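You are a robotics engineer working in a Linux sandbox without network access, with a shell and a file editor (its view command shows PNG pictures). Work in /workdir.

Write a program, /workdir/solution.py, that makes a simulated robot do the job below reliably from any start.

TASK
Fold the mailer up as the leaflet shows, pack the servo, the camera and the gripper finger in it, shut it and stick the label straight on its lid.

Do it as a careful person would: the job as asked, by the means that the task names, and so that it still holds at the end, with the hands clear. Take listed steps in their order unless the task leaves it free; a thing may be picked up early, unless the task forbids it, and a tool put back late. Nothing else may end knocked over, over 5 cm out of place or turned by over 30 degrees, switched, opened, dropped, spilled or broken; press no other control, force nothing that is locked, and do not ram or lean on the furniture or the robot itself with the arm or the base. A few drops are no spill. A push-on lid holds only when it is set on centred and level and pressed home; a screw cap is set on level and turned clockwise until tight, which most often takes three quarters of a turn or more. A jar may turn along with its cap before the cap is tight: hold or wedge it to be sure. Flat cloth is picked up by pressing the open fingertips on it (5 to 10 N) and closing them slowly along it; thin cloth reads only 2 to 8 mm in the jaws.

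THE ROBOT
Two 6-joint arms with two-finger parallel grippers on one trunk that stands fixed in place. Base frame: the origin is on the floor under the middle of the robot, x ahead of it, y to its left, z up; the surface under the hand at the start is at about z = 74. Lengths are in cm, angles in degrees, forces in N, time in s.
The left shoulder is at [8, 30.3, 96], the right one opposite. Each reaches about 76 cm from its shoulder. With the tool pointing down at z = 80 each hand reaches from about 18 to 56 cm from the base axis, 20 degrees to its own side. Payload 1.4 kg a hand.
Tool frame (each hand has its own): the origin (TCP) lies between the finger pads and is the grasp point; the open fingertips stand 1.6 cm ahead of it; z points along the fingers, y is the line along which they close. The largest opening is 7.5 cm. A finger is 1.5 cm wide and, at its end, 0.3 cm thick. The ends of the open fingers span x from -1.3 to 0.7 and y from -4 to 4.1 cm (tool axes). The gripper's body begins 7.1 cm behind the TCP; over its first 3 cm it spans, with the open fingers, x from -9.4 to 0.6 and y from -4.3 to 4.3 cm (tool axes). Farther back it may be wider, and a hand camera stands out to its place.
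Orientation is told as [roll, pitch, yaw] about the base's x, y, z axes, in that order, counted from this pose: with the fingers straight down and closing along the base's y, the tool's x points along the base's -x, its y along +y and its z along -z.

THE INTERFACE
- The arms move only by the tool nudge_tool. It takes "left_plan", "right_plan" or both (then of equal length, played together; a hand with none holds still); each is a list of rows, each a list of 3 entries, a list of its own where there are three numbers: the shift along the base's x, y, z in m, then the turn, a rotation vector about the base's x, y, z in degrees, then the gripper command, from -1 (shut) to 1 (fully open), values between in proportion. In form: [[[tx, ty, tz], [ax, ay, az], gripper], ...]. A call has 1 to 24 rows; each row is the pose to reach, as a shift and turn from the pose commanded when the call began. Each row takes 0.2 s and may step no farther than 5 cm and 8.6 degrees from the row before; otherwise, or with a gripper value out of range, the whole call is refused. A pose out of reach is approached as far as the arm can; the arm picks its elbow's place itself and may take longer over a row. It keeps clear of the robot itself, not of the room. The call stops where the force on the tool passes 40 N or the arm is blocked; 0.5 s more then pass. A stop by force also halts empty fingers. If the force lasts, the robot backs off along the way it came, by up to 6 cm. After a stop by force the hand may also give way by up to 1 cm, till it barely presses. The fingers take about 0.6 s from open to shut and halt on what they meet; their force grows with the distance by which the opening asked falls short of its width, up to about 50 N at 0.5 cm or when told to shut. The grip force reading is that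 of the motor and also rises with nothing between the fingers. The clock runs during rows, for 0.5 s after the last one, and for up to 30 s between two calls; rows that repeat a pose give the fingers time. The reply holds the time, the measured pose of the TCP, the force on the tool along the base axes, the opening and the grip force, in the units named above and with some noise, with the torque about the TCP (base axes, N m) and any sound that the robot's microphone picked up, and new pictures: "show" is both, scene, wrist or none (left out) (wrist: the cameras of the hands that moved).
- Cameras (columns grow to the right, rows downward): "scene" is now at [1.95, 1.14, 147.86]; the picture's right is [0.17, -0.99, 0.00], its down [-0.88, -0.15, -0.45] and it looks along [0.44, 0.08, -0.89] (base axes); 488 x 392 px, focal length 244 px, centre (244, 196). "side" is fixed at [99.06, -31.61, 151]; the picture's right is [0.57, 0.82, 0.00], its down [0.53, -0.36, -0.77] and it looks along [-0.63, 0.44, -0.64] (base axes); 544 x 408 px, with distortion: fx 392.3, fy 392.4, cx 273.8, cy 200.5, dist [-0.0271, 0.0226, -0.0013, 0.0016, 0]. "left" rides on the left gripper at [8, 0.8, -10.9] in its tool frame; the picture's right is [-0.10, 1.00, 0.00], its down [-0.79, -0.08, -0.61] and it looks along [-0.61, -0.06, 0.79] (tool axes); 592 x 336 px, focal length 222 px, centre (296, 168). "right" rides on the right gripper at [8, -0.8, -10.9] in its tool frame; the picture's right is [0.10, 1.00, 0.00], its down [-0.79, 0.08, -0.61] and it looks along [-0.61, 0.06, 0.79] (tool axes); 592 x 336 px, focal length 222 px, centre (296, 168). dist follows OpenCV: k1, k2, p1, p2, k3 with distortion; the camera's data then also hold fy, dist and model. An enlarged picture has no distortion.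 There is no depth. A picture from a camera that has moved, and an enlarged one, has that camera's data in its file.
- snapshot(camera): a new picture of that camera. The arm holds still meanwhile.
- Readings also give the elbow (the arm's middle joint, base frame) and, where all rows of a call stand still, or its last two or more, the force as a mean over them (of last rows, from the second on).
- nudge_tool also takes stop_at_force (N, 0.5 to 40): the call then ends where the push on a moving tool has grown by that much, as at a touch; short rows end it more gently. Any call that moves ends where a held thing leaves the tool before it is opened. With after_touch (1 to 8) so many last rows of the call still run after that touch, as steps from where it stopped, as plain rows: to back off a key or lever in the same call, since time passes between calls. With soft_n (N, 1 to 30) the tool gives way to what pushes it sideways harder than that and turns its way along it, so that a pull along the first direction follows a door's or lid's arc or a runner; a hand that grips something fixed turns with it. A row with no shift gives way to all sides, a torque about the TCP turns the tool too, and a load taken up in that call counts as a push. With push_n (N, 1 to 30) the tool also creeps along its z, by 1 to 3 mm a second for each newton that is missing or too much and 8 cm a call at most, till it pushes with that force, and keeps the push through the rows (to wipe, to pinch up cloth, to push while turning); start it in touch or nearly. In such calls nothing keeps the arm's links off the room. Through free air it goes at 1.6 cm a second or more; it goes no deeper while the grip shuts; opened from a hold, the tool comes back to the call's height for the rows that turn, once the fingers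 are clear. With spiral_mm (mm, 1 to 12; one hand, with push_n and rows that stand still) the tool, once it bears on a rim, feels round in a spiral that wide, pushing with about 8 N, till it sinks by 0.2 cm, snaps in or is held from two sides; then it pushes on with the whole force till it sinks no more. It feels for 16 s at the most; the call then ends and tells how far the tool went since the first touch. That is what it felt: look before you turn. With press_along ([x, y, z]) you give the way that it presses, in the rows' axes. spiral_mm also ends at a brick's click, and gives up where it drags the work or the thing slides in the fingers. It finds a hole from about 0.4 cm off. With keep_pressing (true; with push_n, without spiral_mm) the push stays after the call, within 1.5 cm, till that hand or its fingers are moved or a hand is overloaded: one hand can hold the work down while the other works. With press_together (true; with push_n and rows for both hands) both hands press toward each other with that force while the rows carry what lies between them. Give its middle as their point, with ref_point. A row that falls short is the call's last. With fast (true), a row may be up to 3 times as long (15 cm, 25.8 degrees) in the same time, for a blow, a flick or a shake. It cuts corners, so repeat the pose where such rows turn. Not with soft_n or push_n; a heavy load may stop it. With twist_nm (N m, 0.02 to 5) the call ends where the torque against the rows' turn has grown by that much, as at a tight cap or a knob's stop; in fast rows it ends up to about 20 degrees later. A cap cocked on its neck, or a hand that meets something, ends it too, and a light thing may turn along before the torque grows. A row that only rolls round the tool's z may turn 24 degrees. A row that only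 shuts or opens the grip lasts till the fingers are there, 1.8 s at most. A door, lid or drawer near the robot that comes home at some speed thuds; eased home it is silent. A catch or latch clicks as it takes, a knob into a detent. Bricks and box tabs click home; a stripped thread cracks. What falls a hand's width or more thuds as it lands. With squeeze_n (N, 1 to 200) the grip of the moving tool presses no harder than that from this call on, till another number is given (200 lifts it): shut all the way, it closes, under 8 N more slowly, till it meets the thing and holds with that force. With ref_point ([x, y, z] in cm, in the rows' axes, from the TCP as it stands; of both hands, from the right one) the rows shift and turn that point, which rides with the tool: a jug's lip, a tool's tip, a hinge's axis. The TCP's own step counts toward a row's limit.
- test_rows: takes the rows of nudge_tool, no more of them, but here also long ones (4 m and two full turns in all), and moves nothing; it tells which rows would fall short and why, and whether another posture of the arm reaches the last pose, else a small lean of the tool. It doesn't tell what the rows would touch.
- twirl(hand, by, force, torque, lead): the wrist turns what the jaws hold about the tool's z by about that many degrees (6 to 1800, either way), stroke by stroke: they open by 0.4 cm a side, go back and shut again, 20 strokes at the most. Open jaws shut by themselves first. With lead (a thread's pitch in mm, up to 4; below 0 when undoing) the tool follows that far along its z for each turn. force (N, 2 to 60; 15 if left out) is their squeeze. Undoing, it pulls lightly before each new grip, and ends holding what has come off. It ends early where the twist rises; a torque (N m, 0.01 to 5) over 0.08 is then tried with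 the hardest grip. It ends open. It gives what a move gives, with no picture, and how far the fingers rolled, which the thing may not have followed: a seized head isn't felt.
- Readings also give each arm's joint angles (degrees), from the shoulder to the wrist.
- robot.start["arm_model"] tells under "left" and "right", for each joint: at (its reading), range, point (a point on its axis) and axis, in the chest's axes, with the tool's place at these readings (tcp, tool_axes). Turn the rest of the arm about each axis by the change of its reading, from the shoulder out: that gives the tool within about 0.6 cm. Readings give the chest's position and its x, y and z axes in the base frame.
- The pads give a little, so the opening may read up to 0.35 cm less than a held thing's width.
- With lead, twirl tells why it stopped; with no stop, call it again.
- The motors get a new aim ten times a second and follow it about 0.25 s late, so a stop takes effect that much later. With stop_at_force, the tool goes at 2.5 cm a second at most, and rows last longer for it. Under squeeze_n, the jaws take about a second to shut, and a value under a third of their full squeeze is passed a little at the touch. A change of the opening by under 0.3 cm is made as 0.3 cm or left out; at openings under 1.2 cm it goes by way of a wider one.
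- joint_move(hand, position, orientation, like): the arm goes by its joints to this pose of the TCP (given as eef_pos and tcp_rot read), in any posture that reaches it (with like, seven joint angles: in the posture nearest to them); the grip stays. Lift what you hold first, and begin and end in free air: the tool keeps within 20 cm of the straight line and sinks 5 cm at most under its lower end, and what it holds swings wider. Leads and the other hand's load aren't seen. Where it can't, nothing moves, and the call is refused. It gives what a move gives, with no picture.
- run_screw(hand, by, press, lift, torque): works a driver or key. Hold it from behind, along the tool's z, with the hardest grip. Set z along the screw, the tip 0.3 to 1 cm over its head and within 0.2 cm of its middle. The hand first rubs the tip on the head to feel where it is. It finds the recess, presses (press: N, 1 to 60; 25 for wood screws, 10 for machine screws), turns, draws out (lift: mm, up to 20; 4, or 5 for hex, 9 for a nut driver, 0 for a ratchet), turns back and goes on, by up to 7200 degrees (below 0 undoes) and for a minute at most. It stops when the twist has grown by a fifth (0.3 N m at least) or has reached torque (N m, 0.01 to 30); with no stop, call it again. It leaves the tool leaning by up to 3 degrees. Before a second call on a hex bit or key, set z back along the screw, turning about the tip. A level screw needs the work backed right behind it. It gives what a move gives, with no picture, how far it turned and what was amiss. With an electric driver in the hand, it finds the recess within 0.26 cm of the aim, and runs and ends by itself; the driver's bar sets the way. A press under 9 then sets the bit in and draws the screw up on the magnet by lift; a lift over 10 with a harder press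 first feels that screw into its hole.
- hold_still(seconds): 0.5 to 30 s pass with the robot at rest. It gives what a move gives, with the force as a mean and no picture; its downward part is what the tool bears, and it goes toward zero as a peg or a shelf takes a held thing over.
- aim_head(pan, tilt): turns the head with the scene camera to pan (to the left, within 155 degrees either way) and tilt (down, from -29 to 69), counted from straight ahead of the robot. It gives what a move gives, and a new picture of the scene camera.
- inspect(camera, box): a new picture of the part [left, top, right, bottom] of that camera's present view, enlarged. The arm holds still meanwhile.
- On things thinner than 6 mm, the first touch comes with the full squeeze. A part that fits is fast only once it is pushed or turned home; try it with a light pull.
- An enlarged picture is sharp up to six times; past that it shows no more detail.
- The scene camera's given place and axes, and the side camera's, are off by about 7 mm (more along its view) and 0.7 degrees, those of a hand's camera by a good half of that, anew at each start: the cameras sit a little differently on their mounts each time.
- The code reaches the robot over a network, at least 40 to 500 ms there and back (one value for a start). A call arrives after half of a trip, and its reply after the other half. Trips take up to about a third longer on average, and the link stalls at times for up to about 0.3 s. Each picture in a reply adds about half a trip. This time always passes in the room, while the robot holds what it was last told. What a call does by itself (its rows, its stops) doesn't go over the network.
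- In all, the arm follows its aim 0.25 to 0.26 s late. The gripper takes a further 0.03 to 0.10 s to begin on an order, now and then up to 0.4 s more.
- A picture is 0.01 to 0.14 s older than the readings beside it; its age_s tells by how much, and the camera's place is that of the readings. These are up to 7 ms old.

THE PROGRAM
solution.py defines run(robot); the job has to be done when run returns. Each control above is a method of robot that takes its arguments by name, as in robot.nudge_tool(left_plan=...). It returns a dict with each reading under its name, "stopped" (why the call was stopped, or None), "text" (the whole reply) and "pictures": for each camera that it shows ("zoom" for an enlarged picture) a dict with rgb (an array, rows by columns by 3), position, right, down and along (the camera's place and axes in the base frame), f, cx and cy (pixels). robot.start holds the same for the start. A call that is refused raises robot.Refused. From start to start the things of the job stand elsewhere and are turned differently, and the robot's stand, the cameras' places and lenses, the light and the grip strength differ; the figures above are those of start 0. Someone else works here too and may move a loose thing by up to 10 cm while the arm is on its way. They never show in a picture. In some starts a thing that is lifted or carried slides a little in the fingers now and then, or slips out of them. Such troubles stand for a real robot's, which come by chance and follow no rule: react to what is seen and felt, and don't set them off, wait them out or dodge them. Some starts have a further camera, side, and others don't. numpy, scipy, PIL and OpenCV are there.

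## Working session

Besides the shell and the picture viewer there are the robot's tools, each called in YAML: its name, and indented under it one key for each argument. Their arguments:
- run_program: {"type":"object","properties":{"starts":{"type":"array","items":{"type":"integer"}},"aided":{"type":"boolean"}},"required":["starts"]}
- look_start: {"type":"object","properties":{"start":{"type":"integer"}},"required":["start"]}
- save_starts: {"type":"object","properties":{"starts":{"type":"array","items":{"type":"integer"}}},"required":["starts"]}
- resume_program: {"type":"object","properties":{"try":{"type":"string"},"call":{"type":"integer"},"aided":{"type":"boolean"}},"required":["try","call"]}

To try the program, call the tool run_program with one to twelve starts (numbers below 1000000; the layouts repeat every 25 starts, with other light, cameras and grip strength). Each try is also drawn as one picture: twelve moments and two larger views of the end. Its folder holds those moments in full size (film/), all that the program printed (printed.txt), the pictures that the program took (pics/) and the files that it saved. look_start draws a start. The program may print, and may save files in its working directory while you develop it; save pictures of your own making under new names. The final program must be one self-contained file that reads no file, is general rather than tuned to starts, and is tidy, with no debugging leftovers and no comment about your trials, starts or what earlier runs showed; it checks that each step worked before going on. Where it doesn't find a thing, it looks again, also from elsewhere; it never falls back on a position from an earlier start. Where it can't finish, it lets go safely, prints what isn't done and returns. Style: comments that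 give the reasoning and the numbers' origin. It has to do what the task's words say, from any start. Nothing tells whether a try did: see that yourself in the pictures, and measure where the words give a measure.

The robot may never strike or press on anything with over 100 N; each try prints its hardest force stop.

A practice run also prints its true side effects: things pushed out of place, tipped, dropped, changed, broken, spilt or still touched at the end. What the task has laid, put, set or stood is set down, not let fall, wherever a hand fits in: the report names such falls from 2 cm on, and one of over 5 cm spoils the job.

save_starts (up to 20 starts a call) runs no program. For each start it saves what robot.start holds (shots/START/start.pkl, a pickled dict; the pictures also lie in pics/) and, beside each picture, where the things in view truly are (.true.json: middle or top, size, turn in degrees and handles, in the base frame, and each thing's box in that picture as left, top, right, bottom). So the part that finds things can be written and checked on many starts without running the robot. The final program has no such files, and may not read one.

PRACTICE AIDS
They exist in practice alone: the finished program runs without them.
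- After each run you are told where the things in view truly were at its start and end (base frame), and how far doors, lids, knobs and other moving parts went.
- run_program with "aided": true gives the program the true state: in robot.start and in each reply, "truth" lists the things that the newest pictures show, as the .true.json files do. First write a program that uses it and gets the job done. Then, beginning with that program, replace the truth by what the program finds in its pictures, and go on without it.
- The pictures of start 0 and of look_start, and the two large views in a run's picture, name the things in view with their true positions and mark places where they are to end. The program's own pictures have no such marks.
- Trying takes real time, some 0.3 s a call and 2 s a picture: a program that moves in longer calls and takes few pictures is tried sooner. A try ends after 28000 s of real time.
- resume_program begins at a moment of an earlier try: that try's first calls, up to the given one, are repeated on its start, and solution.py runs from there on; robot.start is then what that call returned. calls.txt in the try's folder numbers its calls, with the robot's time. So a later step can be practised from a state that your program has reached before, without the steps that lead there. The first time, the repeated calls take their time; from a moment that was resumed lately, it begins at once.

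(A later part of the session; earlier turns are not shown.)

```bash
        self.go(left=self.back_ear('left', 92, 47, 0, 12), ramp=3)
        self.folds['back'] = 90
        self.check_grip('left')

    def raise_side_wall(self, hand):
        """Pulls an outer wall up by its inner wall; let go, it rests at about 40 degrees."""
        s = SIDE[hand]

        def inner(wall, slope, gap, push=0, beyond=0):
            radius = 3.9 + beyond
            R = lean(hand, 90 - slope)
            R = turn(R[:, 1] * np.sign(R[0, 1]), 30) @ R
            point = s * (9.83 + 7.4 * cos(wall) + radius * cos(slope)), -1.5, 0.15 + 7.4 * sin(wall) + radius * sin(slope)
            return self.at(point, R, gap, [-s * push * sin(wall), 0, push * cos(wall)])

        self.approach(lambda: {hand: inner(0, 65, 5, beyond=7)}, {f'{hand} wall': (0, 50)})
        if self.folds[f'{hand} wall'] < 22:
            self.go(**{hand: inner(0, 58, 5, beyond=-0.8)})
            self.pinch(hand, inner(0, 62, 0, beyond=-0.5))
            self.go(**{hand: [inner(w, a, 0, 2.5, -0.5) for w, a in ((20, 70), (45, 82), (62, 92), (76, 100))]},
                    step=1.5, hold=2)
            self.check_grip(hand)
            self.go(**{hand: inner(48, 85, 0)}, step=1.5)
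            self.go(**{hand: inner(48, 85, 3)})
            self.folds.update({f'{hand} wall': 38, f'{hand} inner': 39})
        self.go(**{hand: inner(48, 85, 3, beyond=5)})

    def roll_inner_wall(self, hand):
        """One finger pushes the outer wall up while the other rolls the inner wall over the ears."""
        s = SIDE[hand]

        def tips(inside, outside, push=(0, 0), v=2.8, near=45):
            span, middle = np.subtract(outside, inside), np.add(outside, inside) / 2
            R = lean(hand, -heading(span))
            R = turn(R[:, 1] * np.sign(R[0, 1]), near) @ R
            return self.at([s * middle[0], v, middle[1]], R, min(7.5, norm(span)), [-s * push[0], 0, push[1]])

        def rolled(angle, outside, push):
            return tips((9.5 + 4.3 * cos(angle) + 0.2 * sin(angle), 6.9 + 4.3 * sin(angle) - 0.2 * cos(angle)),
                        outside, push)

        self.go(**{hand: [tips((19.5, 16), (22, 15.5), v=1, near=35), tips((19.5, 8), (22, 7.3))]})
        self.go(**{hand: [tips((15.5, 8.3), (20.5, 6), (0.5, 0)), tips((12, 9.1), (17.2, 5.5), (1.3, 0))]}, step=1.5)
        self.folds.update({f'{hand} wall': 80, f'{hand} inner': 60})
        self.go(**{hand: tips((9, 9.4), (14.2, 5.7), (2, -0.5))}, step=1.5)
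        self.go(**{hand: tips((6.8, 9.2), (11.6, 5.4), (2.5, -1))}, step=1.5)
        for waypoint in ((160, (10.4, 4.6), (3, -2)), (180, (10, 4.2), (3, -3)), (200, (10, 3.8), (3, -3)),
                         (220, (10, 3.3), (3, -3)), (240, (10, 3), (2.5, -4)), (255, (10, 2.8), (2, -4))):
            self.go(**{hand: rolled(*waypoint)}, step=1, hold=1)
            self.check_follows(hand)
        self.folds.update({f'{hand} wall': 90, f'{hand} rim': 90, f'{hand} inner': 90})

    def seat_inner_wall(self, hand):
        """The palm presses the wall's top down, with the fingers shut on it, till the tabs click home."""
        s = SIDE[hand]

        def palm(z, gap, push, near=54):
            return self.at([s * 9.5, -3.2, z], lean(hand, 0, near), gap, [-s, 0, -push], PALM)

        self.arms.heard = ''
        self.go(**{hand: palm(7.3, 1.7, 10, 52)}, step=0.5, hold=1)
        for _ in range(3):
            self.go(**{hand: palm(7.3, 0, 8)}, hold=4, ramp=5, options=dict(squeeze_n=7))
            for push in (22, 30):
                if 'click' not in self.arms.heard:
                    self.go(**{hand: palm(7.1, 0, push)}, hold=5, ramp=3)
            # With the fingers loose, the inner wall slides down between them.
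            self.go(**{hand: palm(7.1, 1.5, 30)}, hold=8, ramp=3)
            if 'click' in self.arms.heard:
                break
        self.go(**{hand: palm(7.5, 2.5, 0)}, ramp=5, options=dict(squeeze_n=200))
        if 'click' not in self.arms.heard:
            raise Failed(f'the {hand} wall\'s tabs did not click home')

    def side_wall(self, hand, gap, push=0, z=4.5, v=-1):
        return self.at([SIDE[hand] * 9.5, v, z], lean(hand, 0, 25), gap, [0, 0, -push], TCP)

    def fold_right_side(self):
        self.raise_back_wall()
        self.raise_side_wall('right')
        self.roll_inner_wall('right')
        self.seat_inner_wall('right')
        self.go(right=self.side_wall('right', 2.5))
        self.pinch('right', self.side_wall('right', 0), 0.6)
        self.go(right=self.side_wall('right', 0, 10), left=self.back_ear('left', 92, 47, 0), ramp=4)
        self.go(left=self.back_ear('left', 92, 47, 2.5), hold=1)
        self.go(left=[self.arms.aim['left'].but(shift=6.5 * Z), self.at([-20, -3, 14], lean('left', 15, 25), 3.5)])

    def fold_left_side(self):
        if self.arms.aim['right'].gap > 0:
            self.approach(lambda: dict(right=self.side_wall('right', 3.5, z=11, v=-4)))
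            self.go(right=self.side_wall('right', 3.5))
            self.pinch('right', self.side_wall('right', 0), 0.6)
            self.go(right=self.side_wall('right', 0, 10), ramp=4)
        self.raise_side_wall('left')
        self.roll_inner_wall('left')
        self.seat_inner_wall('left')
        self.go(left=self.side_wall('left', 2.5), right=self.side_wall('right', 0), ramp=4)
        self.pinch('left', self.side_wall('left', 0), 0.6)
        # The lid is shut best a little farther from the robot, so both hands slide the box there.
        self.M = flat(44, np.clip(self.M[1, 3], -1, 2), -90)
        self.both(self.side_wall, [(0,)], step=1.2, swing=2)
        self.both(self.side_wall, [(0,)], trim=0.8, hold=1)
        self.both(self.side_wall, [(3,)], hold=1)
        self.both(self.side_wall, [(3, 0, 12, -4.5)])
E
cat > p6.py <<'E'


# ---------------------------------------------------------------- packing, shutting, labelling

LID_TOP = 6.9       # of the shut lid
LABEL_U = 2.5       # where the leaflet shows the label on the lid, its long side from front to back


def lid_edge(lid):
    """The crease between lid and tuck flap, with the lid that far down from upright."""
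    return vec(0, 6.15 - 11.94 * sin(lid), 6.95 + 11.94 * cos(lid))


class Job(Folder):
    """Packs the box, shuts it and labels it."""

    def pack(self, name):
        u = BERTHS[name][0]
        for _ in range(5):
            self.park()
            self.look()
            self.find_spare(name, self.spares[name][:2, 3])
            if np.all(np.abs(apply(inv(self.M), self.spares[name][:3, 3])[:2]) < (9, 6)):
                return
            way = self.packing_grip(name, self.spares[name])
            if way is None:
                self.set_aside(name, footprint(self.M, [box(-20, 20, -14, 14)]))
            elif self.take(name, way):
                break
        else:
            raise Failed(f'the {name} could not be taken')
        _, near, v = way

        def berth(side=u):
            return self.M @ flat(side, v, 0, CARD)

        # Low over the table for as long as can be; then over the side wall, 7.1 high, and in.
        self.carry(over(berth(-17), near, 0, 3.5, -2), swing=8)
        self.look()
        self.carry([over(berth(-16), near, 0, 8.3, -2.5), over(berth(0.8 * u), near, 0, 8.3, -2.5),
                    over(berth(), near, 0, 3, -0.6)], step=2.5)
        gap = self.set_down(berth(), near)
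        self.spares[name] = berth() @ inv(grip_frame(name, np.eye(4), way[0]))
        self.go(left=[over(berth(0.8 * u), near, gap, 9, -2.5), over(berth(-15), near, gap, 12, -4)])

    def check_packed(self):
        """All three must lie inside; one that is seen elsewhere on the table is packed again."""
        self.park()
        view = self.zoom(self.M[:3, 3] + 2 * Z, 15)
        for name in SPARES:
            if spot_spare(view, name, self.M[:2, 3] - 11, self.M[:2, 3] + 11)[0] < 1.6:
                self.pack(name)

    def wing(self, hand, bend, gap, back=0, push=0, lid=0, out=42):
        s = SIDE[hand]
        frame = self.M @ about(vec(0, 6.15, 6.95), U, lid)
        point = s * (8.72 + 4.4 * cos(bend)), 6.15 - 4.4 * sin(bend), 15.1
        return aim(frame, point, turn(Z, -s * bend) @ lean(hand, out, 0, 90), gap, tip=TCP).but(back=back, push=-push * Z)

    def bend_wings(self):
        """Both hands turn the wings in, and by them lower the lid till they enter the box."""
        self.go(**{h: self.at([SIDE[h] * 21, 2, 22], lean(h, 35, 0, 70), 3.5) for h in HANDS}, step=4.5, swing=8)
        self.approach(lambda: {h: self.wing(h, 0, 3.5, 7) for h in HANDS})
        self.both(self.wing, [(0, 3.5)])
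        self.both(self.wing, [(0, 0)], hold=2)
        for hand in HANDS:
            self.check_grip(hand)
        self.both(self.wing, [(bend, 0, 0, 1) for bend in (20, 35, 55, 70, 82, 94)], step=1.5)
        self.folds.update(each('wing', 90))
        self.both(self.wing, [(94, 0, 0, 2.5, lid) for lid in (5, 10, 15, 20, 25, 30, 34, 38)], step=1.5)
        self.folds['lid'] = 38
        self.check_follows(*HANDS)

    def backstop(self, push=0, off=0, z=4.5, u=1):
        """The left hand behind the back wall, which keeps the box from sliding away."""
        return self.at([u, 6.75 + off, z], lean('left', 45, -10, 90), 0, [0, -push, 0])

    def bend_flap(self):
        """The right hand takes the tuck flap from the side and bends it down; the left lets go of its wing."""
        def flap(lid, bend, gap, back=0, push=(0, 0)):
            along = vec(0, -sin(lid + bend), cos(lid + bend))
            dip = np.interp(lid + bend, [38, 65, 100], [4.5, 3, 1.5])
            R = turn(Z, -1.5 * back) @ tool(vec(-cos(dip), 0, -sin(dip)), along)
            return self.at(lid_edge(lid) + 3.6 * along + (8.3 + back) * U, R, gap, [0, push[0], -push[1]], TCP)

        def let_go(hand):
            self.go(**{hand: self.wing(hand, 90, 1.5, lid=38)}, hold=1)
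            self.go(**{hand: self.wing(hand, 90, 1.5, 3.3, lid=38, out=34)})

        self.go(right=self.wing('right', 91, 0, lid=38), left=self.wing('left', 93, 0, push=5, lid=38))
        let_go('right')
        self.go(right=self.at([16, -7, 15], lean('right', 25, 50, 20), 3))
        self.go(right=self.arms.by_joints('right', flap(38, 0, 3, 6), [10, 10, 140, -50, 12, 105]))
        self.go(right=flap(38, 0, 3))
        self.pinch('right', flap(38, 0, 0))
        self.go(right=flap(38, 0, 0, push=(0, 1)), left=self.wing('left', 91, 0, lid=38))
        let_go('left')
        self.go(left=[self.at([-16, -7, 14], lean('left', 25, 45, 25), 0), self.at([-15, 7, 12], lean('left', 35, 0, 80), 0),
                      self.backstop(0, 1.5, 8, -1.5), self.backstop(0, 0.8), self.backstop(0, 0.1)])
        for lid, bend, push in ((40, 22, 2), (42, 50, 2), (42, 75, 2), (42, 104, 2), (40, 75, 1), (38, 52, 0)):
            self.go(right=flap(lid, bend, 0, push=(push, push / 2)), left=self.backstop(0.8 * push),
                    step=1.5, hold=1, trim=0.6)
        self.check_grip('right')
        self.go(right=flap(37, 49, 2.5), left=self.backstop(0, 0.3), hold=2)
        self.go(right=flap(37, 49, 2.5, 8))
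        self.folds.update(lid=35, flap=48)

    def shut_lid(self):
        """One finger on the lid and one on the flap steer the flap behind the front wall; then the lid is pressed."""
        def astride(lid, bend, radius=5, lift=0, push=(0, 0), more=0, u=1):
            on_flap = (lid_edge(lid) + radius * vec(0, -sin(lid + bend), cos(lid + bend))
                       + (0.14 + more) * vec(0, cos(lid + bend), sin(lid + bend)))
            on_lid = lid_edge(lid) + 2.6 * vec(0, sin(lid), -cos(lid)) + (0.14 + lift + more) * vec(0, cos(lid), sin(lid))
            span = on_lid - on_flap
            gap, near = min(7.5, norm(span)), max(12, heading(span[1:]))
            return self.at(on_flap + vec(u, gap / 2 * cos(near), gap / 2 * sin(near)), lean('right', 12, near, 90),
                           gap, [0, push[0], -push[1]])

        def on_lid(lid, push, lift=0):
            return self.at(lid_edge(lid) + 2 * vec(0, sin(lid), -cos(lid)) + vec(1, 0, 0.2 + lift),
                           lean('right', 20, 10, 90), 0, [0, 0, -push])

        self.go(right=self.arms.by_joints('right', astride(40, 48, lift=2, u=20).but(back=6), [20, 27, 99, 30, 70, -61]))
        self.look()
        self.go(right=astride(40, 48, lift=2).but(back=6), left=self.backstop(0, 0.1))
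        for waypoint in ((40, 50, 5, 2, (0, 0.5)), (42, 65, 5, 1.5, (0.5, 1.5)), (44, 80, 5, 0.8, (1.5, 2.5)),
                         (46, 95, 5, 0.3, (2.5, 2.5)), (48, 108, 5, 0, (2.5, 2.5)), (51, 118, 4.7, 0, (2, 2.5)),
                         (58, 118, 4.4, 0, (2, 3)), (64, 116, 4, 0, (2, 3)), (70, 112, 3.3, 0, (2, 3))):
            self.go(right=astride(*waypoint), left=self.backstop(0.6 * waypoint[4][0]), step=0.7, hold=1, trim=0.6)
            self.folds.update(lid=waypoint[0], flap=waypoint[1])
        self.go(right=astride(70, 112, 3.3, more=0.8), left=self.backstop(0, 0.5), hold=2)
        self.go(right=[astride(70, 112, 3.3, more=0.8).but(back=4), on_lid(67, 0, 4), on_lid(67, 0, 1)])
        self.go(right=[on_lid(lid, push) for lid, push in ((72, 2), (80, 4), (88, 6), (90, 15))], step=0.7, hold=2)
        self.folds.update(lid=90, flap=90)
        shut = self.arms.miss('right')[2] < 0.4
        self.go(right=[on_lid(90, 0), on_lid(90, 0, 6)], left=[self.backstop(0, 1), self.backstop(0, 1.5, 10, -5)], ramp=5)
        self.go(**{h: self.at([SIDE[h] * 19, -4, 17], lean(h, 20, 20, 70), 2) for h in HANDS}, step=4.5)
        self.look({'lid': (30, 90)})
        if not shut or self.folds['lid'] < 83:
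            raise Failed('the lid is not shut')
        self.folds['lid'] = 90

    def take_label(self):
        """The lower finger lifts the label's free end; then the fingers shut on it and peel it off."""
        def low(v, z, gap):
            return aim(self.label, vec(0, v, z) + gap / 2 * vec(0, cos(33), sin(33)), lean('right', 0, 33, 90), gap)

        for _ in range(3):
            self.find_label()
            self.go(right=[low(-6, 11, 4), low(-6.5, 4, 4)], step=4.5, swing=8, hold=1)
            # The hand's own camera tells where the label lies to the fingers, also in height.
            seen, share = fit_label(self.snap('right'), self.label, 0.1)
            if share > 0.4:
                break
            self.go(right=low(-6, 11, 4))
            self.park('right')
        else:
            raise Failed('the hand\'s camera does not see the label')
        self.label = seen
        self.go(right=low(-5.4, -1.2, 4))
        self.go(right=low(-5.2, -1.2, 4), trim=0.8)
        self.go(right=low(-3.3, -1.2, 4), step=0.5, trim=0.6)
        self.go(right=[low(-3.1, -0.3, 4), low(-2.6, 0.4, 4)], step=0.3, trim=0.6)
        self.go(right=[low(-2.5, 0.4, gap) for gap in (3.3, 2.6, 2, 1.4, 0.8, 0)], hold=2, trim=0.3)
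        self.go(right=[low(v, z, 0) for v, z in ((-2.2, 1.5), (-1.3, 3), (-0.3, 4.5), (0.5, 6))], step=0.5)
        self.go(right=low(0.5, 10, 0), step=1.5)

    def stick_label(self):
        """Lays the label's far end on the lid, pins it there with the left hand, lets go and dabs it down."""
        def holding(v, z, gap=0):
            return self.at(vec(LABEL_U, v, LID_TOP + z) + gap / 2 * vec(0, cos(68), sin(68)), lean('right', 0, 68, 90), gap)

        def dab(v, z, push=0, u=LABEL_U):
            return self.at([u, v, LID_TOP + z], lean('left', 30, -5, 90), 0, [0, 0, -push])

        self.take_label()
        self.go(right=self.at([18, -3, 18], lean('right', 0, 45, 90), 0))
        self.look()
        self.approach(lambda: dict(right=holding(-1.8, 6), left=dab(5, 7, u=-5)))
        self.go(right=holding(-1.8, 4), trim=0.8)
        for v, z in ((-1.75, 2.4), (-2.05, 1.3), (-2.15, 0.6)):
            self.go(right=holding(v, z), step=0.4, trim=0.6)
        self.go(left=[dab(3, 3), dab(3, 0.5)], step=1.5)
        self.go(left=dab(3, 0, 4), step=0.3, hold=1)
        self.go(right=holding(-2.15, 0.6, 1), hold=2)
        self.go(right=holding(-5.5, 0.9, 1), step=0.5)
        self.go(right=self.at([12, -7, 13], lean('right', 0, 50, 90), 1), step=2)
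        # Wiping would drag the box along.
        last = 3
        for v in (0.5, -1.5, -3.2):
            self.go(left=[dab(last, 1), dab(v, 1), dab(v, 0, 6)], step=1, ramp=3, hold=1)
            last = v
        self.go(left=[dab(last, 0), dab(last, 5), dab(0, 9, u=-15)])
        self.park()
        frame, share = fit_label(self.zoom(apply(self.M, [0, 0, LID_TOP]), 13), self.M @ pose([LABEL_U, 0, LID_TOP]), 0.003)
        if share < 0.4:
            raise Failed('the label is not on the lid')

    def back_off(self):
        """Takes all force off, sets down what is held, and draws both hands back along their fingers."""
        for hand in HANDS:
            self.arms.restart(hand, self.arms.aim[hand].gap)
        self.held = None
        for hand in HANDS:
            now = self.arms.aim[hand]
            loose = now.but(gap=min(7.5, self.arms.gap(hand) + 1.2))
            self.go(**{hand: loose}, hold=2, options=dict(squeeze_n=200))
            if now.T[2, 3] < TABLE + 20:
                self.go(**{hand: [loose.but(back=5), loose.but(back=5, shift=6 * Z)]})
        self.park()

    def steps(self):
        return [('measuring the blank', self.calibrate), ('finding the things', self.survey),
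                ('laying the blank straight', self.lay_straight),
                ('bending the inner walls', self.bend_inner_walls),
                ('folding the back ears', self.fold_back_ears),
                ('raising the front wall', self.raise_front_wall),
                *((f'folding the {h} front ear', partial(self.fold_front_ear, h)) for h in HANDS[::-1]),
                ('folding the right side', self.fold_right_side), ('folding the left side', self.fold_left_side),
                *((f'packing the {name}', partial(self.pack, name)) for name in SPARES),
                ('checking what is packed', self.check_packed),
                ('bending the wings', self.bend_wings), ('bending the flap', self.bend_flap),
                ('shutting the lid', self.shut_lid), ('sticking the label on', self.stick_label)]


def run(robot):
    job = Job(robot)
    for what, step in job.steps():
        step()
E
python3 - <<'E'
s=open('/workdir/src/p0.py').read()
s=s.replace("import itertools\n","import itertools\nfrom functools import partial\n")
open('/workdir/src/p0.py','w').write(s)
s=open('/workdir/src/p3.py').read()
s=s.replace("""        return self.go(**{h: [make(h, *w) for w in waypoints] for h in HANDS}, **how)""","""        waypoints = list(waypoints)
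        return self.go(**{h: [make(h, *w) for w in waypoints] for h in HANDS}, **how)""")
open('/workdir/src/p3.py','w').write(s)
E
cat > harness.py <<'E'


# ======== development harness
import pickle,glob,os,time,traceback,sys
np.set_printoptions(legacy='1.25',suppress=True,precision=1,linewidth=250)
LOG=open('log.txt','w',buffering=1)
def log(*a): print(*a,file=LOG)
SHORT={'mailer front wall':'F','mailer back wall':'B','mailer lid':'lid','mailer tuck flap':'flap'}
MINE={'front':'F','back':'B','lid':'lid','flap':'flap'}
for sd in HANDS:
    for a,m,b_ in (('front ear','front ear','fe'),('back ear','back ear','be'),('outer wall','wall','o'),('wall top','rim','t'),('inner wall','inner','i'),('lid wing','wing','w')):
        SHORT[f'mailer {sd} {a}']=MINE[f'{sd} {m}']=sd[0].upper()+b_
class Proxy:
    def __init__(s,robot,n=0): s.robot=robot; s.start=robot.start; s.Refused=robot.Refused; s.n=n; s.truth={}; s.shown={}; s.t=0; s.pics=[]; s.text=''
    def __getattr__(s,name):
        def f(**k):
            r=getattr(s.robot,name)(**k); s.n+=1; s.t=r.get('t',s.t)
            for t in r.get('truth') or []: s.truth[t['name']]=t
            s.text=' '.join(l[:110] for l in r['text'].split('\n') if l and not l.startswith(('t:','left_','right_','chest','head','left joints allow','right joints allow','truth','taken','stops so')) and 'times; it has' not in l and 'Enlarged' not in l)
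            for c,p in (r.get('pictures') or {}).items(): s.pics.append((s.n,c,p))
            return r
        return f
    def news(s):
        o=''
        for k,t in s.truth.items():
            if k in SHORT:
                if abs(t['now']-s.shown.get(k,0))>2.5: s.shown[k]=t['now']; o+=f" {SHORT[k]}={t['now']:.0f}"
            elif k in ('mailer','label',*SPARES):
                v=vec(*t['centre'],t['yaw']/4,t['tilt']/4)
                if np.abs(v-s.shown.get(k,0)).max()>0.35: s.shown[k]=v; o+=f" {k[:3].upper()}({v[0]:.1f},{v[1]:.1f},{v[2]-74:.1f},{t['yaw']:.0f}"+(f",t{t['tilt']})" if t['tilt'] else ')')
        return o
def caller():
    names=[f.name for f in traceback.extract_stack() if f.name not in ('go','both','against','<lambda>','caller','look','approach','pinch','carry','dev_run','run','<module>','attempt','take_','step')]
    return names[-1][:14] if names else ''
def _go(self,**k):
    P=self.arms.robot
    try: return Bench.go(self,**k)
    finally:
        o=''; F=self.M if self.M is not None else AHEAD
        for h in HANDS:
            if h in k:
                R=F[:3,:3].T; f=lambda v,p:','.join(f'{x:.{p}f}' for x in v)
                o+=f" {h[0]}[{f(apply(inv(F)@self.arms.true(h),self.arms.aim[h].tip),1)}] e[{f(R@self.arms.miss(h),1)}] F[{f(R@self.arms.force(h),0)}] g{self.arms.gap(h):.2f}"
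        log(P.n,caller(),o.replace('-0.0','0').replace('0.0','0').replace('-0,','0,').replace('-0]','0]'),P.news(),P.text)
Job.go=_go
def _look(self,loose=None,hands=()):
    P=self.arms.robot; moved=Bench.look(self,loose,hands); t=P.truth.get('mailer')
    err=place(self.M)-[*t['centre'][:2],t['yaw']] if t else np.zeros(3); err[2]=wrap(err[2])
    log(P.n,'LOOK',place(self.M),'err',err,'n',self.dbg,'moved' if moved else '',{MINE[k]:round(self.folds.get(k,0)) for k in loose or ()} or '')
    return moved
_fit=fit_mailer
def fit_mailer(*a,**k):
    r=_fit(*a,**k); Job.dbg=r[2]; return r
Job.look=_look
_spot=spot_spare
def spot_spare(view,name,low,high):
    s,F=_spot(view,name,low,high); t=PROXY.truth.get(name)
    err=place(F)-[*t['centre'][:2],t['yaw']] if t else np.zeros(3); err[2]=wrap(err[2])
    log(PROXY.n,'SPOT',name,f'{s:.2f}',place(F),'err',err); return s,F
_fl=fit_label
def fit_label(view,frame,rise):
    F,s=_fl(view,frame,rise); t=PROXY.truth.get('label')
    log(PROXY.n,'LABEL',f'{s:.2f}',place(F),f'{F[2,3]:.2f}',(t['centre'],t['yaw']) if t else ''); return F,s
_fr=fit_robot
def fit_robot(models,scene,shots,M):
    r=_fr(models,scene,shots,M); t=PROXY.truth.get('mailer')
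    log('CAL',place(r[2]),(t['centre'],t['yaw']) if t else '',r[3],{h:models[h].at-r[0][h].at for h in HANDS}); return r
def dev_run(robot,resume=None,until=None,tries=1,shots=()):
    """resume: (run folder, step number)"""
    global PROXY
    first=0; states={}
    if resume:
        states=pickle.load(open(f'/workdir/runs/{resume[0]}/states.pkl','rb')); first=resume[1]; n,blob=states[first]; states={k:v for k,v in states.items() if k<=first}
        PROXY=Proxy(robot,n); job=Job.__new__(Job); d=pickle.loads(blob); arms=Arms.__new__(Arms); arms.__dict__=d.pop('arms'); job.__dict__=d; job.arms=arms; arms.robot=PROXY
        if 'left_eef_pos' in robot.start: arms.reply=robot.start
        def rebuild(cls,dd): o=cls.__new__(cls); o.__dict__=dd; return o
        arms.model={h:rebuild(Chain,c) for h,c in arms.model.items()}; arms.chain={h:rebuild(Chain,c) for h,c in arms.chain.items()}; arms.aim={h:rebuild(Aim,c) for h,c in arms.aim.items()}
        job.overview=job.overview and rebuild(View,job.overview)
    else: PROXY=Proxy(robot); job=Job(PROXY)
    job.dbg=0
    def keep(i):
        d=dict(job.__dict__); a=dict(job.arms.__dict__); a.pop('robot'); a['reply']={k:v for k,v in a['reply'].items() if k!='pictures'}
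        for k in ('model','chain','aim'): a[k]={h:v.__dict__ for h,v in a[k].items()}
        d['arms']=a; d['overview']=job.overview and job.overview.__dict__; d.pop('dbg',0)
        states[i]=(PROXY.n,pickle.dumps(d)); pickle.dump(states,open('states.pkl','wb'))
    del job.dbg
    try:
        for i,(what,step) in enumerate(job.steps()):
            if i<first: continue
            keep(i)
            if i==until: break
            log(f'=== {i} {what} call {PROXY.n} t {PROXY.t:.0f}',time.strftime('%H:%M:%S'))
            for k in range(tries):
                try: step(); break
                except (Failed,robot.Refused) as e:
                    log('FAILED',repr(e)); 
                    if k==tries-1: raise
                    job.back_off()
        log(f'=== end call {PROXY.n} t {PROXY.t:.0f}',time.strftime('%H:%M:%S'))
    except Exception as e:
        log(traceback.format_exc()[-700:] if not isinstance(e,Failed) else ''); print('STOP',repr(e))
    log('STATE',' '.join(f"{SHORT[k]}={t['now']:.0f}" for k,t in PROXY.truth.items() if k in SHORT))
E
cat > mk.sh <<'E'
#!/bin/bash
# usage: mk.sh "dev_run arguments"  (no argument: the plain program)
cd /workdir/src; cat p0.py p1.py p2.py p3.py p4.py p5.py p6.py > ../solution.py
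if [ $# -gt 0 ]; then cat harness.py >> ../solution.py; [ -f extra.py ] && cat extra.py >> ../solution.py; echo "def run(robot): dev_run(robot,$1)" >> ../solution.py; fi
python3 -c "import ast;ast.parse(open('/workdir/solution.py').read())"
E
chmod +x mk.sh
cat > dry.py <<'E'
# kinematic dry run of the whole job with vision replaced by the truth: dry.py layouts [-v] [-u until]
import sys,os,pickle,time,traceback
sys.path.insert(0,'/workdir/src'); sys.path.insert(0,'/workdir/dev')
import fake
from lay import truth
from scipy.spatial import cKDTree
exec(''.join(open(f'/workdir/src/p{i}.py').read() for i in range(7)))
EDGES=[19.5,20,30,20,21,21,20.5,22,21.5,18,19,18,19.5,19,27,20.5,31.5,20,19.5,19,25,21,25.5,18.5,24.5]
verbose='-v' in sys.argv; until=int(sys.argv[sys.argv.index('-u')+1]) if '-u' in sys.argv else 99
class Dry(Job):
    def calibrate(s):
        T=s.T; s.M=flat(*T['mailer']['centre'][:2],T['mailer']['yaw']); s.park()
    def survey(s):
        T=s.T; s.edge=EDGES[s.n]; s.spares={k:flat(*T[k]['centre'][:2],T[k]['yaw']) for k in SPARES}; s.label=flat(*T['label']['centre'][:2],T['label']['yaw'],81.5)
        s.fixtures[:,:31]=PLATE
        v=View(s.arms.robot.start['pictures']['scene']); c=v.from_above(ROOM); P=ROOM.points()
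        # leaflet: white cells at the back left, extended to the left
        w=cv2.morphologyEx((c['silver']&(c['white'])&(P[...,0]>50)&(P[...,1]>5)).astype(np.uint8),cv2.MORPH_OPEN,np.ones((3,3)))
        x,y=LEAF[s.n]; s.fixtures[(P[...,0]>x)&(P[...,1]>y)]=TALL; s.fixtures[P[...,1]>YMAX[s.n]]=TALL
    def look(s,loose=None,hands=()):
        for k in loose or (): s.folds.setdefault(k,0)
        return False
    def find_spare(s,*a): pass
    def find_label(s): pass
    def snap(s,c): pass
    def zoom(s,*a): pass
    def check_grip(s,*a): pass
    def check_packed(s): pass
    def check_follows(s,*a,**k): pass
    def set_aside(s,name,k):
        was=place(s.spares[name]); Job.set_aside(s,name,k); print('   aside',name,was,'->',place(s.spares[name]))
    def stroke(s,route):
        was=place(s.M); Job.stroke(s,route); print('   stroke',was,'->',place(s.M))
    def take(s,name,way):
        s.cur=name; print('   take',name,way); return Job.take(s,name,way)
    def seat_inner_wall(s,h):
        s.click=True; Job.seat_inner_wall(s,h)
LEAF={0:(58,10),1:(60,12),2:(73,13),3:(59,14),4:(62,9),5:(64,21),6:(60,2),7:(62,14),8:(63,2),9:(55,11),10:(57,18),11:(55,0),12:(60,11),13:(58,6),14:(69,11),15:(61,8),16:(73,10),17:(58,0),18:(59,11),19:(58,9),20:(66,14),21:(61,7),22:(67,18),23:(57,21),24:(66,13)}
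YMAX=[62,58,55,63,56,70,50,60,49,59,67,48,60,52,59,54,57,48,58,57,63,54,66,70,61]
spot_spare=lambda v,name,lo,hi:(3.5,J.spares[name])
fit_label=lambda v,f,r:(f,1)
CLOUD=[]
for o in OUTLINES:
    g=np.stack(np.meshgrid(np.arange(o[:,0].min(),o[:,0].max()+.01,.4),np.arange(o[:,1].min(),o[:,1].max()+.01,.4)),-1).reshape(-1,2)
    CLOUD.append(raised(np.array([p for p in g if cv2.pointPolygonTest(o.astype(np.float32),tuple(map(float,p)),True)>-0.02]),.14))
def watch(h,parts,T,gap):
    out=[]
    if J.label is None: return out
    H=J.heights(0,(),mailer=False)
    for k,p in parts.items():
        u=ROOM.at(H,p); d=(p[:,2]-TABLE-u)[(u>0)&(u!=PLATE)]
        if len(d) and d.min()<0.3 and k not in('upper',): out.append((f'{h[0]} {k}-fixture',d.min()))
        if k not in('fa','fb') and p[:,2].min()<TABLE+1 and k!='upper': out.append((f'{h[0]} {k}-table',p[:,2].min()-TABLE))
    if verbose:
        pts=np.vstack([apply(F,c) for F,c in zip(folded(J.M,J.folds),CLOUD)]); ids=np.concatenate([[i]*len(c) for i,c in enumerate(CLOUD)]); tree=cKDTree(pts)
        for k,p in parts.items():
            if k in('fa','fb'): p=p[np.linalg.norm(p-apply(T,[0,0,1.6]),axis=1)>3+gap/2]
            d,i=tree.query(p,distance_upper_bound=0.5)
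            if d.min()<0.5: out.append((f'{h[0]} {k}-{list(PANELS)[ids[i[d.argmin()]]]}',d.min()))
    return out
for n in eval(sys.argv[1]):
    R=fake.Fake(n); R.watch=watch; R.check='-q' not in sys.argv; J=Dry(R); J.T=truth(n); J.n=n; print('#### layout',n)
    call=J.arms.call
    def c(name,**k):
        r=call(name,**k); J.arms.heard+='click'
        if getattr(J,'cur',None) and r['left_finger_gap']<0.1: J.arms.reply=dict(r,left_finger_gap=3)
        return r
    J.arms.call=c
    try:
        for i,(what,step) in enumerate(J.steps()):
            if i>=until: break
            t0=time.time()
            if verbose or R.check: print('  =',what,R.n,round(R.r['t']))
            step()
        print('   ok',R.n,round(R.r['t']),'work',place(J.work))
    except Failed as e: print('   FAILED',what,e,[f.name for f in traceback.extract_tb(e.__traceback__)][1:-3],traceback.extract_tb(e.__traceback__)[-5].line if len(traceback.extract_tb(e.__traceback__))>4 else '')
E
time python3 dry.py [9] -v
```

```text
#### layout 9
  = measuring the blank 0 0
   FAILED measuring the blank a pose is out of the left hand's reach ['calibrate', 'park', 'go'] 
real	0m0.802s
user	0m0.751s
sys	0m0.085s
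```

```bash
cd /workdir/src; wc -l *.py; cat p0.py p1.py
```

```text
    27 collect.py
    76 dry.py
    48 fake.py
   102 harness.py
   127 p0.py
   223 p1.py
   447 p2.py
   226 p3.py
   216 p4.py
   320 p5.py
   229 p6.py
     9 q.py
    28 t1.py
    44 t2.py
    28 t3.py
    12 t4.py
    14 t5.py
  2176 total
"""Folds a mailer, packs three spares in it, shuts it and labels its lid.

Lengths are in cm, angles in degrees and forces in N. Most poses are given in the mailer's
frame: u to its right, v to its back (toward the lid), z up from the table.
"""
import copy
import itertools
from functools import partial

import cv2
import numpy as np
from scipy.ndimage import map_coordinates
from scipy.optimize import least_squares
from scipy.spatial.distance import cdist
from scipy.spatial.transform import Rotation

HANDS = ('left', 'right')
SIDE = {'left': -1, 'right': 1}
OTHER = {'left': 'right', 'right': 'left'}
U, V, Z = np.eye(3)
TABLE = 74.0


class Failed(Exception):
    """A step did not work."""


class Dropped(Failed):
    """What a hand carried has left its fingers."""


# ---------------------------------------------------------------- geometry

def vec(*values):
    return np.array(values, float)


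def norm(v):
    return float(np.linalg.norm(v))


def unit(v):
    return np.asarray(v, float) / norm(v)


def sin(angle):
    return np.sin(np.radians(angle))


def cos(angle):
    return np.cos(np.radians(angle))


def heading(v):
    return float(np.degrees(np.arctan2(v[1], v[0])))


def wrap(angle, period=360):
    return (angle + period / 2) % period - period / 2


def from_rotvec(v):
    return cv2.Rodrigues(np.radians(np.asarray(v, float)))[0]


def rotvec(R):
    return np.degrees(Rotation.from_matrix(R).as_rotvec())


def turn(axis, angle):
    return from_rotvec(unit(axis) * angle)


def pose(p, R=np.eye(3)):
    T = np.eye(4)
    T[:3, :3], T[:3, 3] = R, p
    return T


def flat(x, y, yaw, z=TABLE):
    return pose([x, y, z], turn(Z, yaw))


def place(T):
    """x, y and yaw of a frame that lies flat."""
    return vec(T[0, 3], T[1, 3], heading(T[:, 0]))


def inv(T):
    return pose(-T[:3, :3].T @ T[:3, 3], T[:3, :3].T)


def apply(T, p):
    return np.asarray(p, float) @ T[:3, :3].T + T[:3, 3]


def about(point, axis, angle):
    R = turn(axis, angle)
    return pose(point - R @ point, R)


def apart(A, B):
    """The distance and the angle between two poses."""
    return norm(A[:3, 3] - B[:3, 3]), norm(rotvec(A[:3, :3] @ B[:3, :3].T))


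def between(A, B, share):
    return pose(A[:3, 3] + share * (B[:3, 3] - A[:3, 3]),
                from_rotvec(share * rotvec(B[:3, :3] @ A[:3, :3].T)) @ A[:3, :3])


def tool(z, x):
    """The tool's axes, given the way that the fingers point and the camera's side."""
    z = unit(z)
    x = unit(x - z * (x @ z))
    return np.c_[x, np.cross(z, x), z]


def lean(hand, out=0, near=0, roll=0):
    """Fingers down, the wrist leaning outward by `out` and toward the robot by `near`.

    At roll 0 the hand's camera is on the robot's side and the jaws close along u;
    at roll 90 the camera is on the outer side and they close along v.
    """
    s = SIDE[hand]
    return turn(U, near) @ turn(V, s * out) @ turn(Z, s * roll) @ tool(-Z, -V)


# ---------------------------------------------------------------- arms

TIP = vec(0, 0, 1.6)    # between the fingertips, in the tool's frame
TCP = vec(0, 0, 0)
# The joints are springs with friction: their stiffness (N m/rad) and how far they trail
# a command (degrees), from how the readings follow the commands.
STIFFNESS = vec(80, 80, 80, 10, 10, 10)
TRAIL = vec(0.21, 0.65, 0.42, 0.3, 0.38, 0.36)
JOINTS = [0, 1, 3, 4, 5, 6]    # the third reading belongs to no joint


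class Chain:
    """One arm's kinematics, from robot.start['arm_model']."""

    def __init__(self, model, chest):
        self.at = np.array(model['at'])[JOINTS]
        self.range = np.array(model['range'])[JOINTS]
        self.point = np.array(model['point'])[JOINTS] + chest
        self.axis = np.array([unit(model['axis'][i]) for i in JOINTS])
        u, _, vt = np.linalg.svd(np.array(model['tool_axes']).T)
        self.tool = pose(np.array(model['tcp']) + chest, u @ vt)

    def bent(self, offset, base):
        """The same arm with `offset` added to its joints' readings and its foot moved by `base`."""
        chain = copy.copy(self)
        chain.at, chain.tool = self.at - offset, base @ self.tool
        chain.point, chain.axis = apply(base, self.point), self.axis @ base[:3, :3].T
        return chain

    def links(self, q):
        """The tool's pose, and a point on each joint's axis with its direction."""
        T = np.eye(4)
        points, axes = np.empty((6, 3)), np.empty((6, 3))
        for i in range(6):
            points[i], axes[i] = apply(T, self.point[i]), T[:3, :3] @ self.axis[i]
            R = from_rotvec(self.axis[i] * (q[i] - self.at[i]))
            T = T @ pose(self.point[i] - R @ self.point[i], R)
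        return T @ self.tool, points, axes

    def forward(self, q):
        return self.links(q)[0]

    def solve(self, T, q, rounds=40):
        """Damped least squares from q on; also tells whether T is reached (to 1 mm)."""
        q = np.array(q, float)
        for _ in range(rounds):
            now, points, axes = self.links(q)
            swing = cv2.Rodrigues(T[:3, :3] @ now[:3, :3].T)[0].ravel()
            error = np.r_[T[:3, 3] - now[:3, 3], 15 * swing]
            if norm(error) < 0.005:
                break
            J = np.c_[np.cross(axes, now[:3, 3] - points), 15 * axes].T
            step = np.degrees(np.linalg.solve(J.T @ J + 0.5 * np.eye(6), J.T @ error))
            q = np.clip(q + step * min(1, 25 / np.abs(step).max()), *self.range.T)
        return q, norm(error) < 0.1


class Aim:
    """Where a tool is truly to be, its opening, and the push that it is to give at `tip`."""

    def __init__(self, T, gap, push=(0, 0, 0), tip=TIP):
        self.T, self.gap, self.push, self.tip = T, gap, np.array(push, float), tip

    def but(self, shift=(0, 0, 0), back=0, gap=None, push=None):
        """The same aim, shifted in the base frame or drawn back along the fingers."""
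        return Aim(pose(shift - back * self.T[:3, 2]) @ self.T, self.gap if gap is None else gap,
                   self.push if push is None else push, self.tip)


def aim(frame, point, R, gap, push=(0, 0, 0), tip=TIP):
    """The aim that puts the tool's point `tip` at `point`, all given in `frame`."""
    return Aim(frame @ pose(np.array(point, float) - R @ tip, R), gap, frame[:3, :3] @ push, tip)


class Arms:
    """Turns true poses and pushes into rows for nudge_tool."""

    def __init__(self, robot):
        self.robot, self.reply = robot, robot.start
        chest = np.array(robot.start['chest position'])
        self.model = {h: Chain(robot.start['arm_model'][h], chest) for h in HANDS}
        self.chain = dict(self.model)                   # the arms as they truly are
        self.trail = {h: np.zeros(6) for h in HANDS}    # -1 to 1: the way each joint last went
        self.bias = {h: np.zeros(3) for h in HANDS}
        self.sent, self.aim, self.heard = {}, {}, ''
        for h in HANDS:
            self.restart(h, self.gap(h))

    def call(self, name, **arguments):
        reply = getattr(self.robot, name)(**arguments)
        if 'left_eef_pos' in reply:
            self.reply = reply
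        self.heard += ''.join(t for t in reply['text'].split('\n') if t.startswith('heard'))
        return reply

    def gap(self, hand):
        return self.reply[hand + '_finger_gap']

    def force(self, hand):
        return np.array(self.reply[hand + '_ft_force'])

    def angles(self, hand):
        return np.array(self.reply[hand + '_joint angles'])[JOINTS]

    def read(self, hand):
        R = Rotation.from_euler('xyz', self.reply[hand + '_tcp_rot'], degrees=True).as_matrix()
        return pose(self.reply[hand + '_eef_pos'], R @ np.diag([-1, 1, -1]))

    def correction(self, hand):
        """Takes a pose that rides on the hand from where it is read to where it truly is."""
        q = self.angles(hand)
        return self.chain[hand].forward(q) @ inv(self.model[hand].forward(q))

    def true(self, hand):
        return self.correction(hand) @ self.read(hand)

    def miss(self, hand):
        """By how much the working point of the tool is off its aim."""
        wanted = self.aim[hand]
        return apply(self.true(hand), wanted.tip) - apply(wanted.T, wanted.tip)

    def restart(self, hand, gap):
        """After a stop the next rows count from where the hand stands."""
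        self.sent[hand], self.aim[hand] = self.read(hand), Aim(self.true(hand), gap)

    def command(self, hand, wanted, q0, trail):
        """The pose to ask for: ahead of the aim by what the push and the friction take."""
        chain = self.chain[hand]
        q, reached = chain.solve(wanted.T, q0)
        if not reached:
            raise Failed(f'a pose is out of the {hand} hand\'s reach')
        now, points, axes = chain.links(q)
        torque = np.cross(axes, apply(wanted.T, wanted.tip) - points) @ wanted.push / 100
        trail = np.clip(trail + (q - q0) / 0.25, -1, 1)
        asked = self.model[hand].forward(q + np.degrees(torque / STIFFNESS) + TRAIL * trail)
        return pose(self.bias[hand]) @ asked @ inv(now) @ wanted.T, q, trail

    def plan(self, paths, step, swing, ramp):
        """Rows (command, aim, trail) by hand; the hands pass their waypoints together."""
        last, trail = dict(self.aim), dict(self.trail)
        q = {h: self.chain[h].solve(last[h].T, self.angles(h))[0] for h in paths}
        rows = {h: [] for h in paths}
        for i in range(max(map(len, paths.values()))):
            goals = {h: path[min(i, len(path) - 1)] for h, path in paths.items()}
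            count = 1
            for h, goal in goals.items():
                way = max(np.divide(apart(goal.T, last[h].T), (step, swing)))
                load = norm(goal.push - last[h].push) / ramp
                count = max(count, int(np.ceil(max(load, way + load * (0.3 if way > 1 else 1)) - 1e-6)))
            for h, goal in goals.items():
                for share in np.arange(1, count + 1) / count:
                    mid = Aim(between(last[h].T, goal.T, share), goal.gap,
                              last[h].push + share * (goal.push - last[h].push), goal.tip)
                    asked, q[h], trail[h] = self.command(h, mid, q[h], trail[h])
                    rows[h].append((asked, mid, trail[h]))
                last[h] = goal
        return rows

    def shorten(self, rows):
        """Halves the rows that pass nudge_tool's limits of 5 cm and 8.6 degrees."""
        i = 0
        while i < len(next(iter(rows.values()))):
            before = {h: r[i - 1][0] if i else self.sent[h] for h, r in rows.items()}
            if any(max(np.divide(apart(r[i][0], before[h]), (4.8, 8.4))) > 1 for h, r in rows.items()):
                for h, r in rows.items():
                    r.insert(i, (between(before[h], r[i][0], 0.5),) + r[i][1:])
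            else:
                i += 1

    def row(self, hand, asked, gap):
        sent = self.sent[hand]
        return [((asked[:3, 3] - sent[:3, 3]) / 100).tolist(),
                rotvec(asked[:3, :3] @ sent[:3, :3].T).tolist(), float(np.clip(gap / 3.75 - 1, -1, 1))]

    def go(self, step=3.0, swing=7.0, ramp=2.0, hold=0, trim=0, carrying=False, options=None, **paths):
        """Moves the hands through their aims.

        step, swing and ramp bound the shift, the turn and the change of push from row to row;
        `hold` more rows stand still at the end; `trim` is the share of the present miss
        that is made up for on top of the last call's share.
        """
        paths = {h: p if isinstance(p, list) else [p] for h, p in paths.items()}
        for h in paths:
            self.bias[h] = np.clip(self.bias[h] - trim * self.miss(h), -1.5, 1.5) if trim else np.zeros(3)
        rows = self.plan(paths, step, swing, ramp)
        rows = {h: r + [r[-1]] * hold for h, r in rows.items()}
        for _ in range(40):
            self.shorten(rows)
            plans = {h + '_plan': [self.row(h, asked, mid.gap) for asked, mid, _ in r[:24]]
                     for h, r in rows.items()}
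            reply = self.call('nudge_tool', **plans, **(options or {}))
            stop = reply['stopped'] or ('out of reach' if 'out of reach' in reply['text'] else '')
            if 'held thing left' in stop and not carrying:
                # Card that slides from between the fingers ends a call too: go on from that row.
                rows = {h: r[int(stop.split('row ')[1].split()[0]) - 1:] for h, r in rows.items()}
                count = len(next(iter(rows.values())))
                for h in HANDS:
                    rows.setdefault(h, [(self.sent[h], self.aim[h], self.trail[h])] * count)
                    self.sent[h] = self.read(h)
                continue
            if stop:
                for h in rows if 'out of reach' in stop else HANDS:
                    self.restart(h, self.aim[h].gap)
                raise (Dropped if 'held thing left' in stop else Failed)(f'a move ended early: {stop}')
            for h, r in rows.items():
                self.sent[h], self.aim[h], self.trail[h] = r[:24][-1]
            rows = {h: r[24:] for h, r in rows.items()}
            if not any(rows.values()):
                return reply
        raise Failed('a move was stopped again and again')

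    def by_joints(self, hand, goal, like=None):
        """Waypoints that turn all joints evenly, which passes the wrist's straight pose well."""
        chain = self.chain[hand]
        q0 = chain.solve(self.aim[hand].T, self.angles(hand))[0]
        q1, reached = chain.solve(goal.T, q0 if like is None else like, 100)
        if not reached:
            raise Failed(f'a pose is out of the {hand} hand\'s reach')
        count = int(np.abs(q1 - q0).max() / 6) + 1
        return [Aim(chain.forward(q0 + (q1 - q0) * i / count), goal.gap, tip=goal.tip)
                for i in range(1, count)] + [goal]
```

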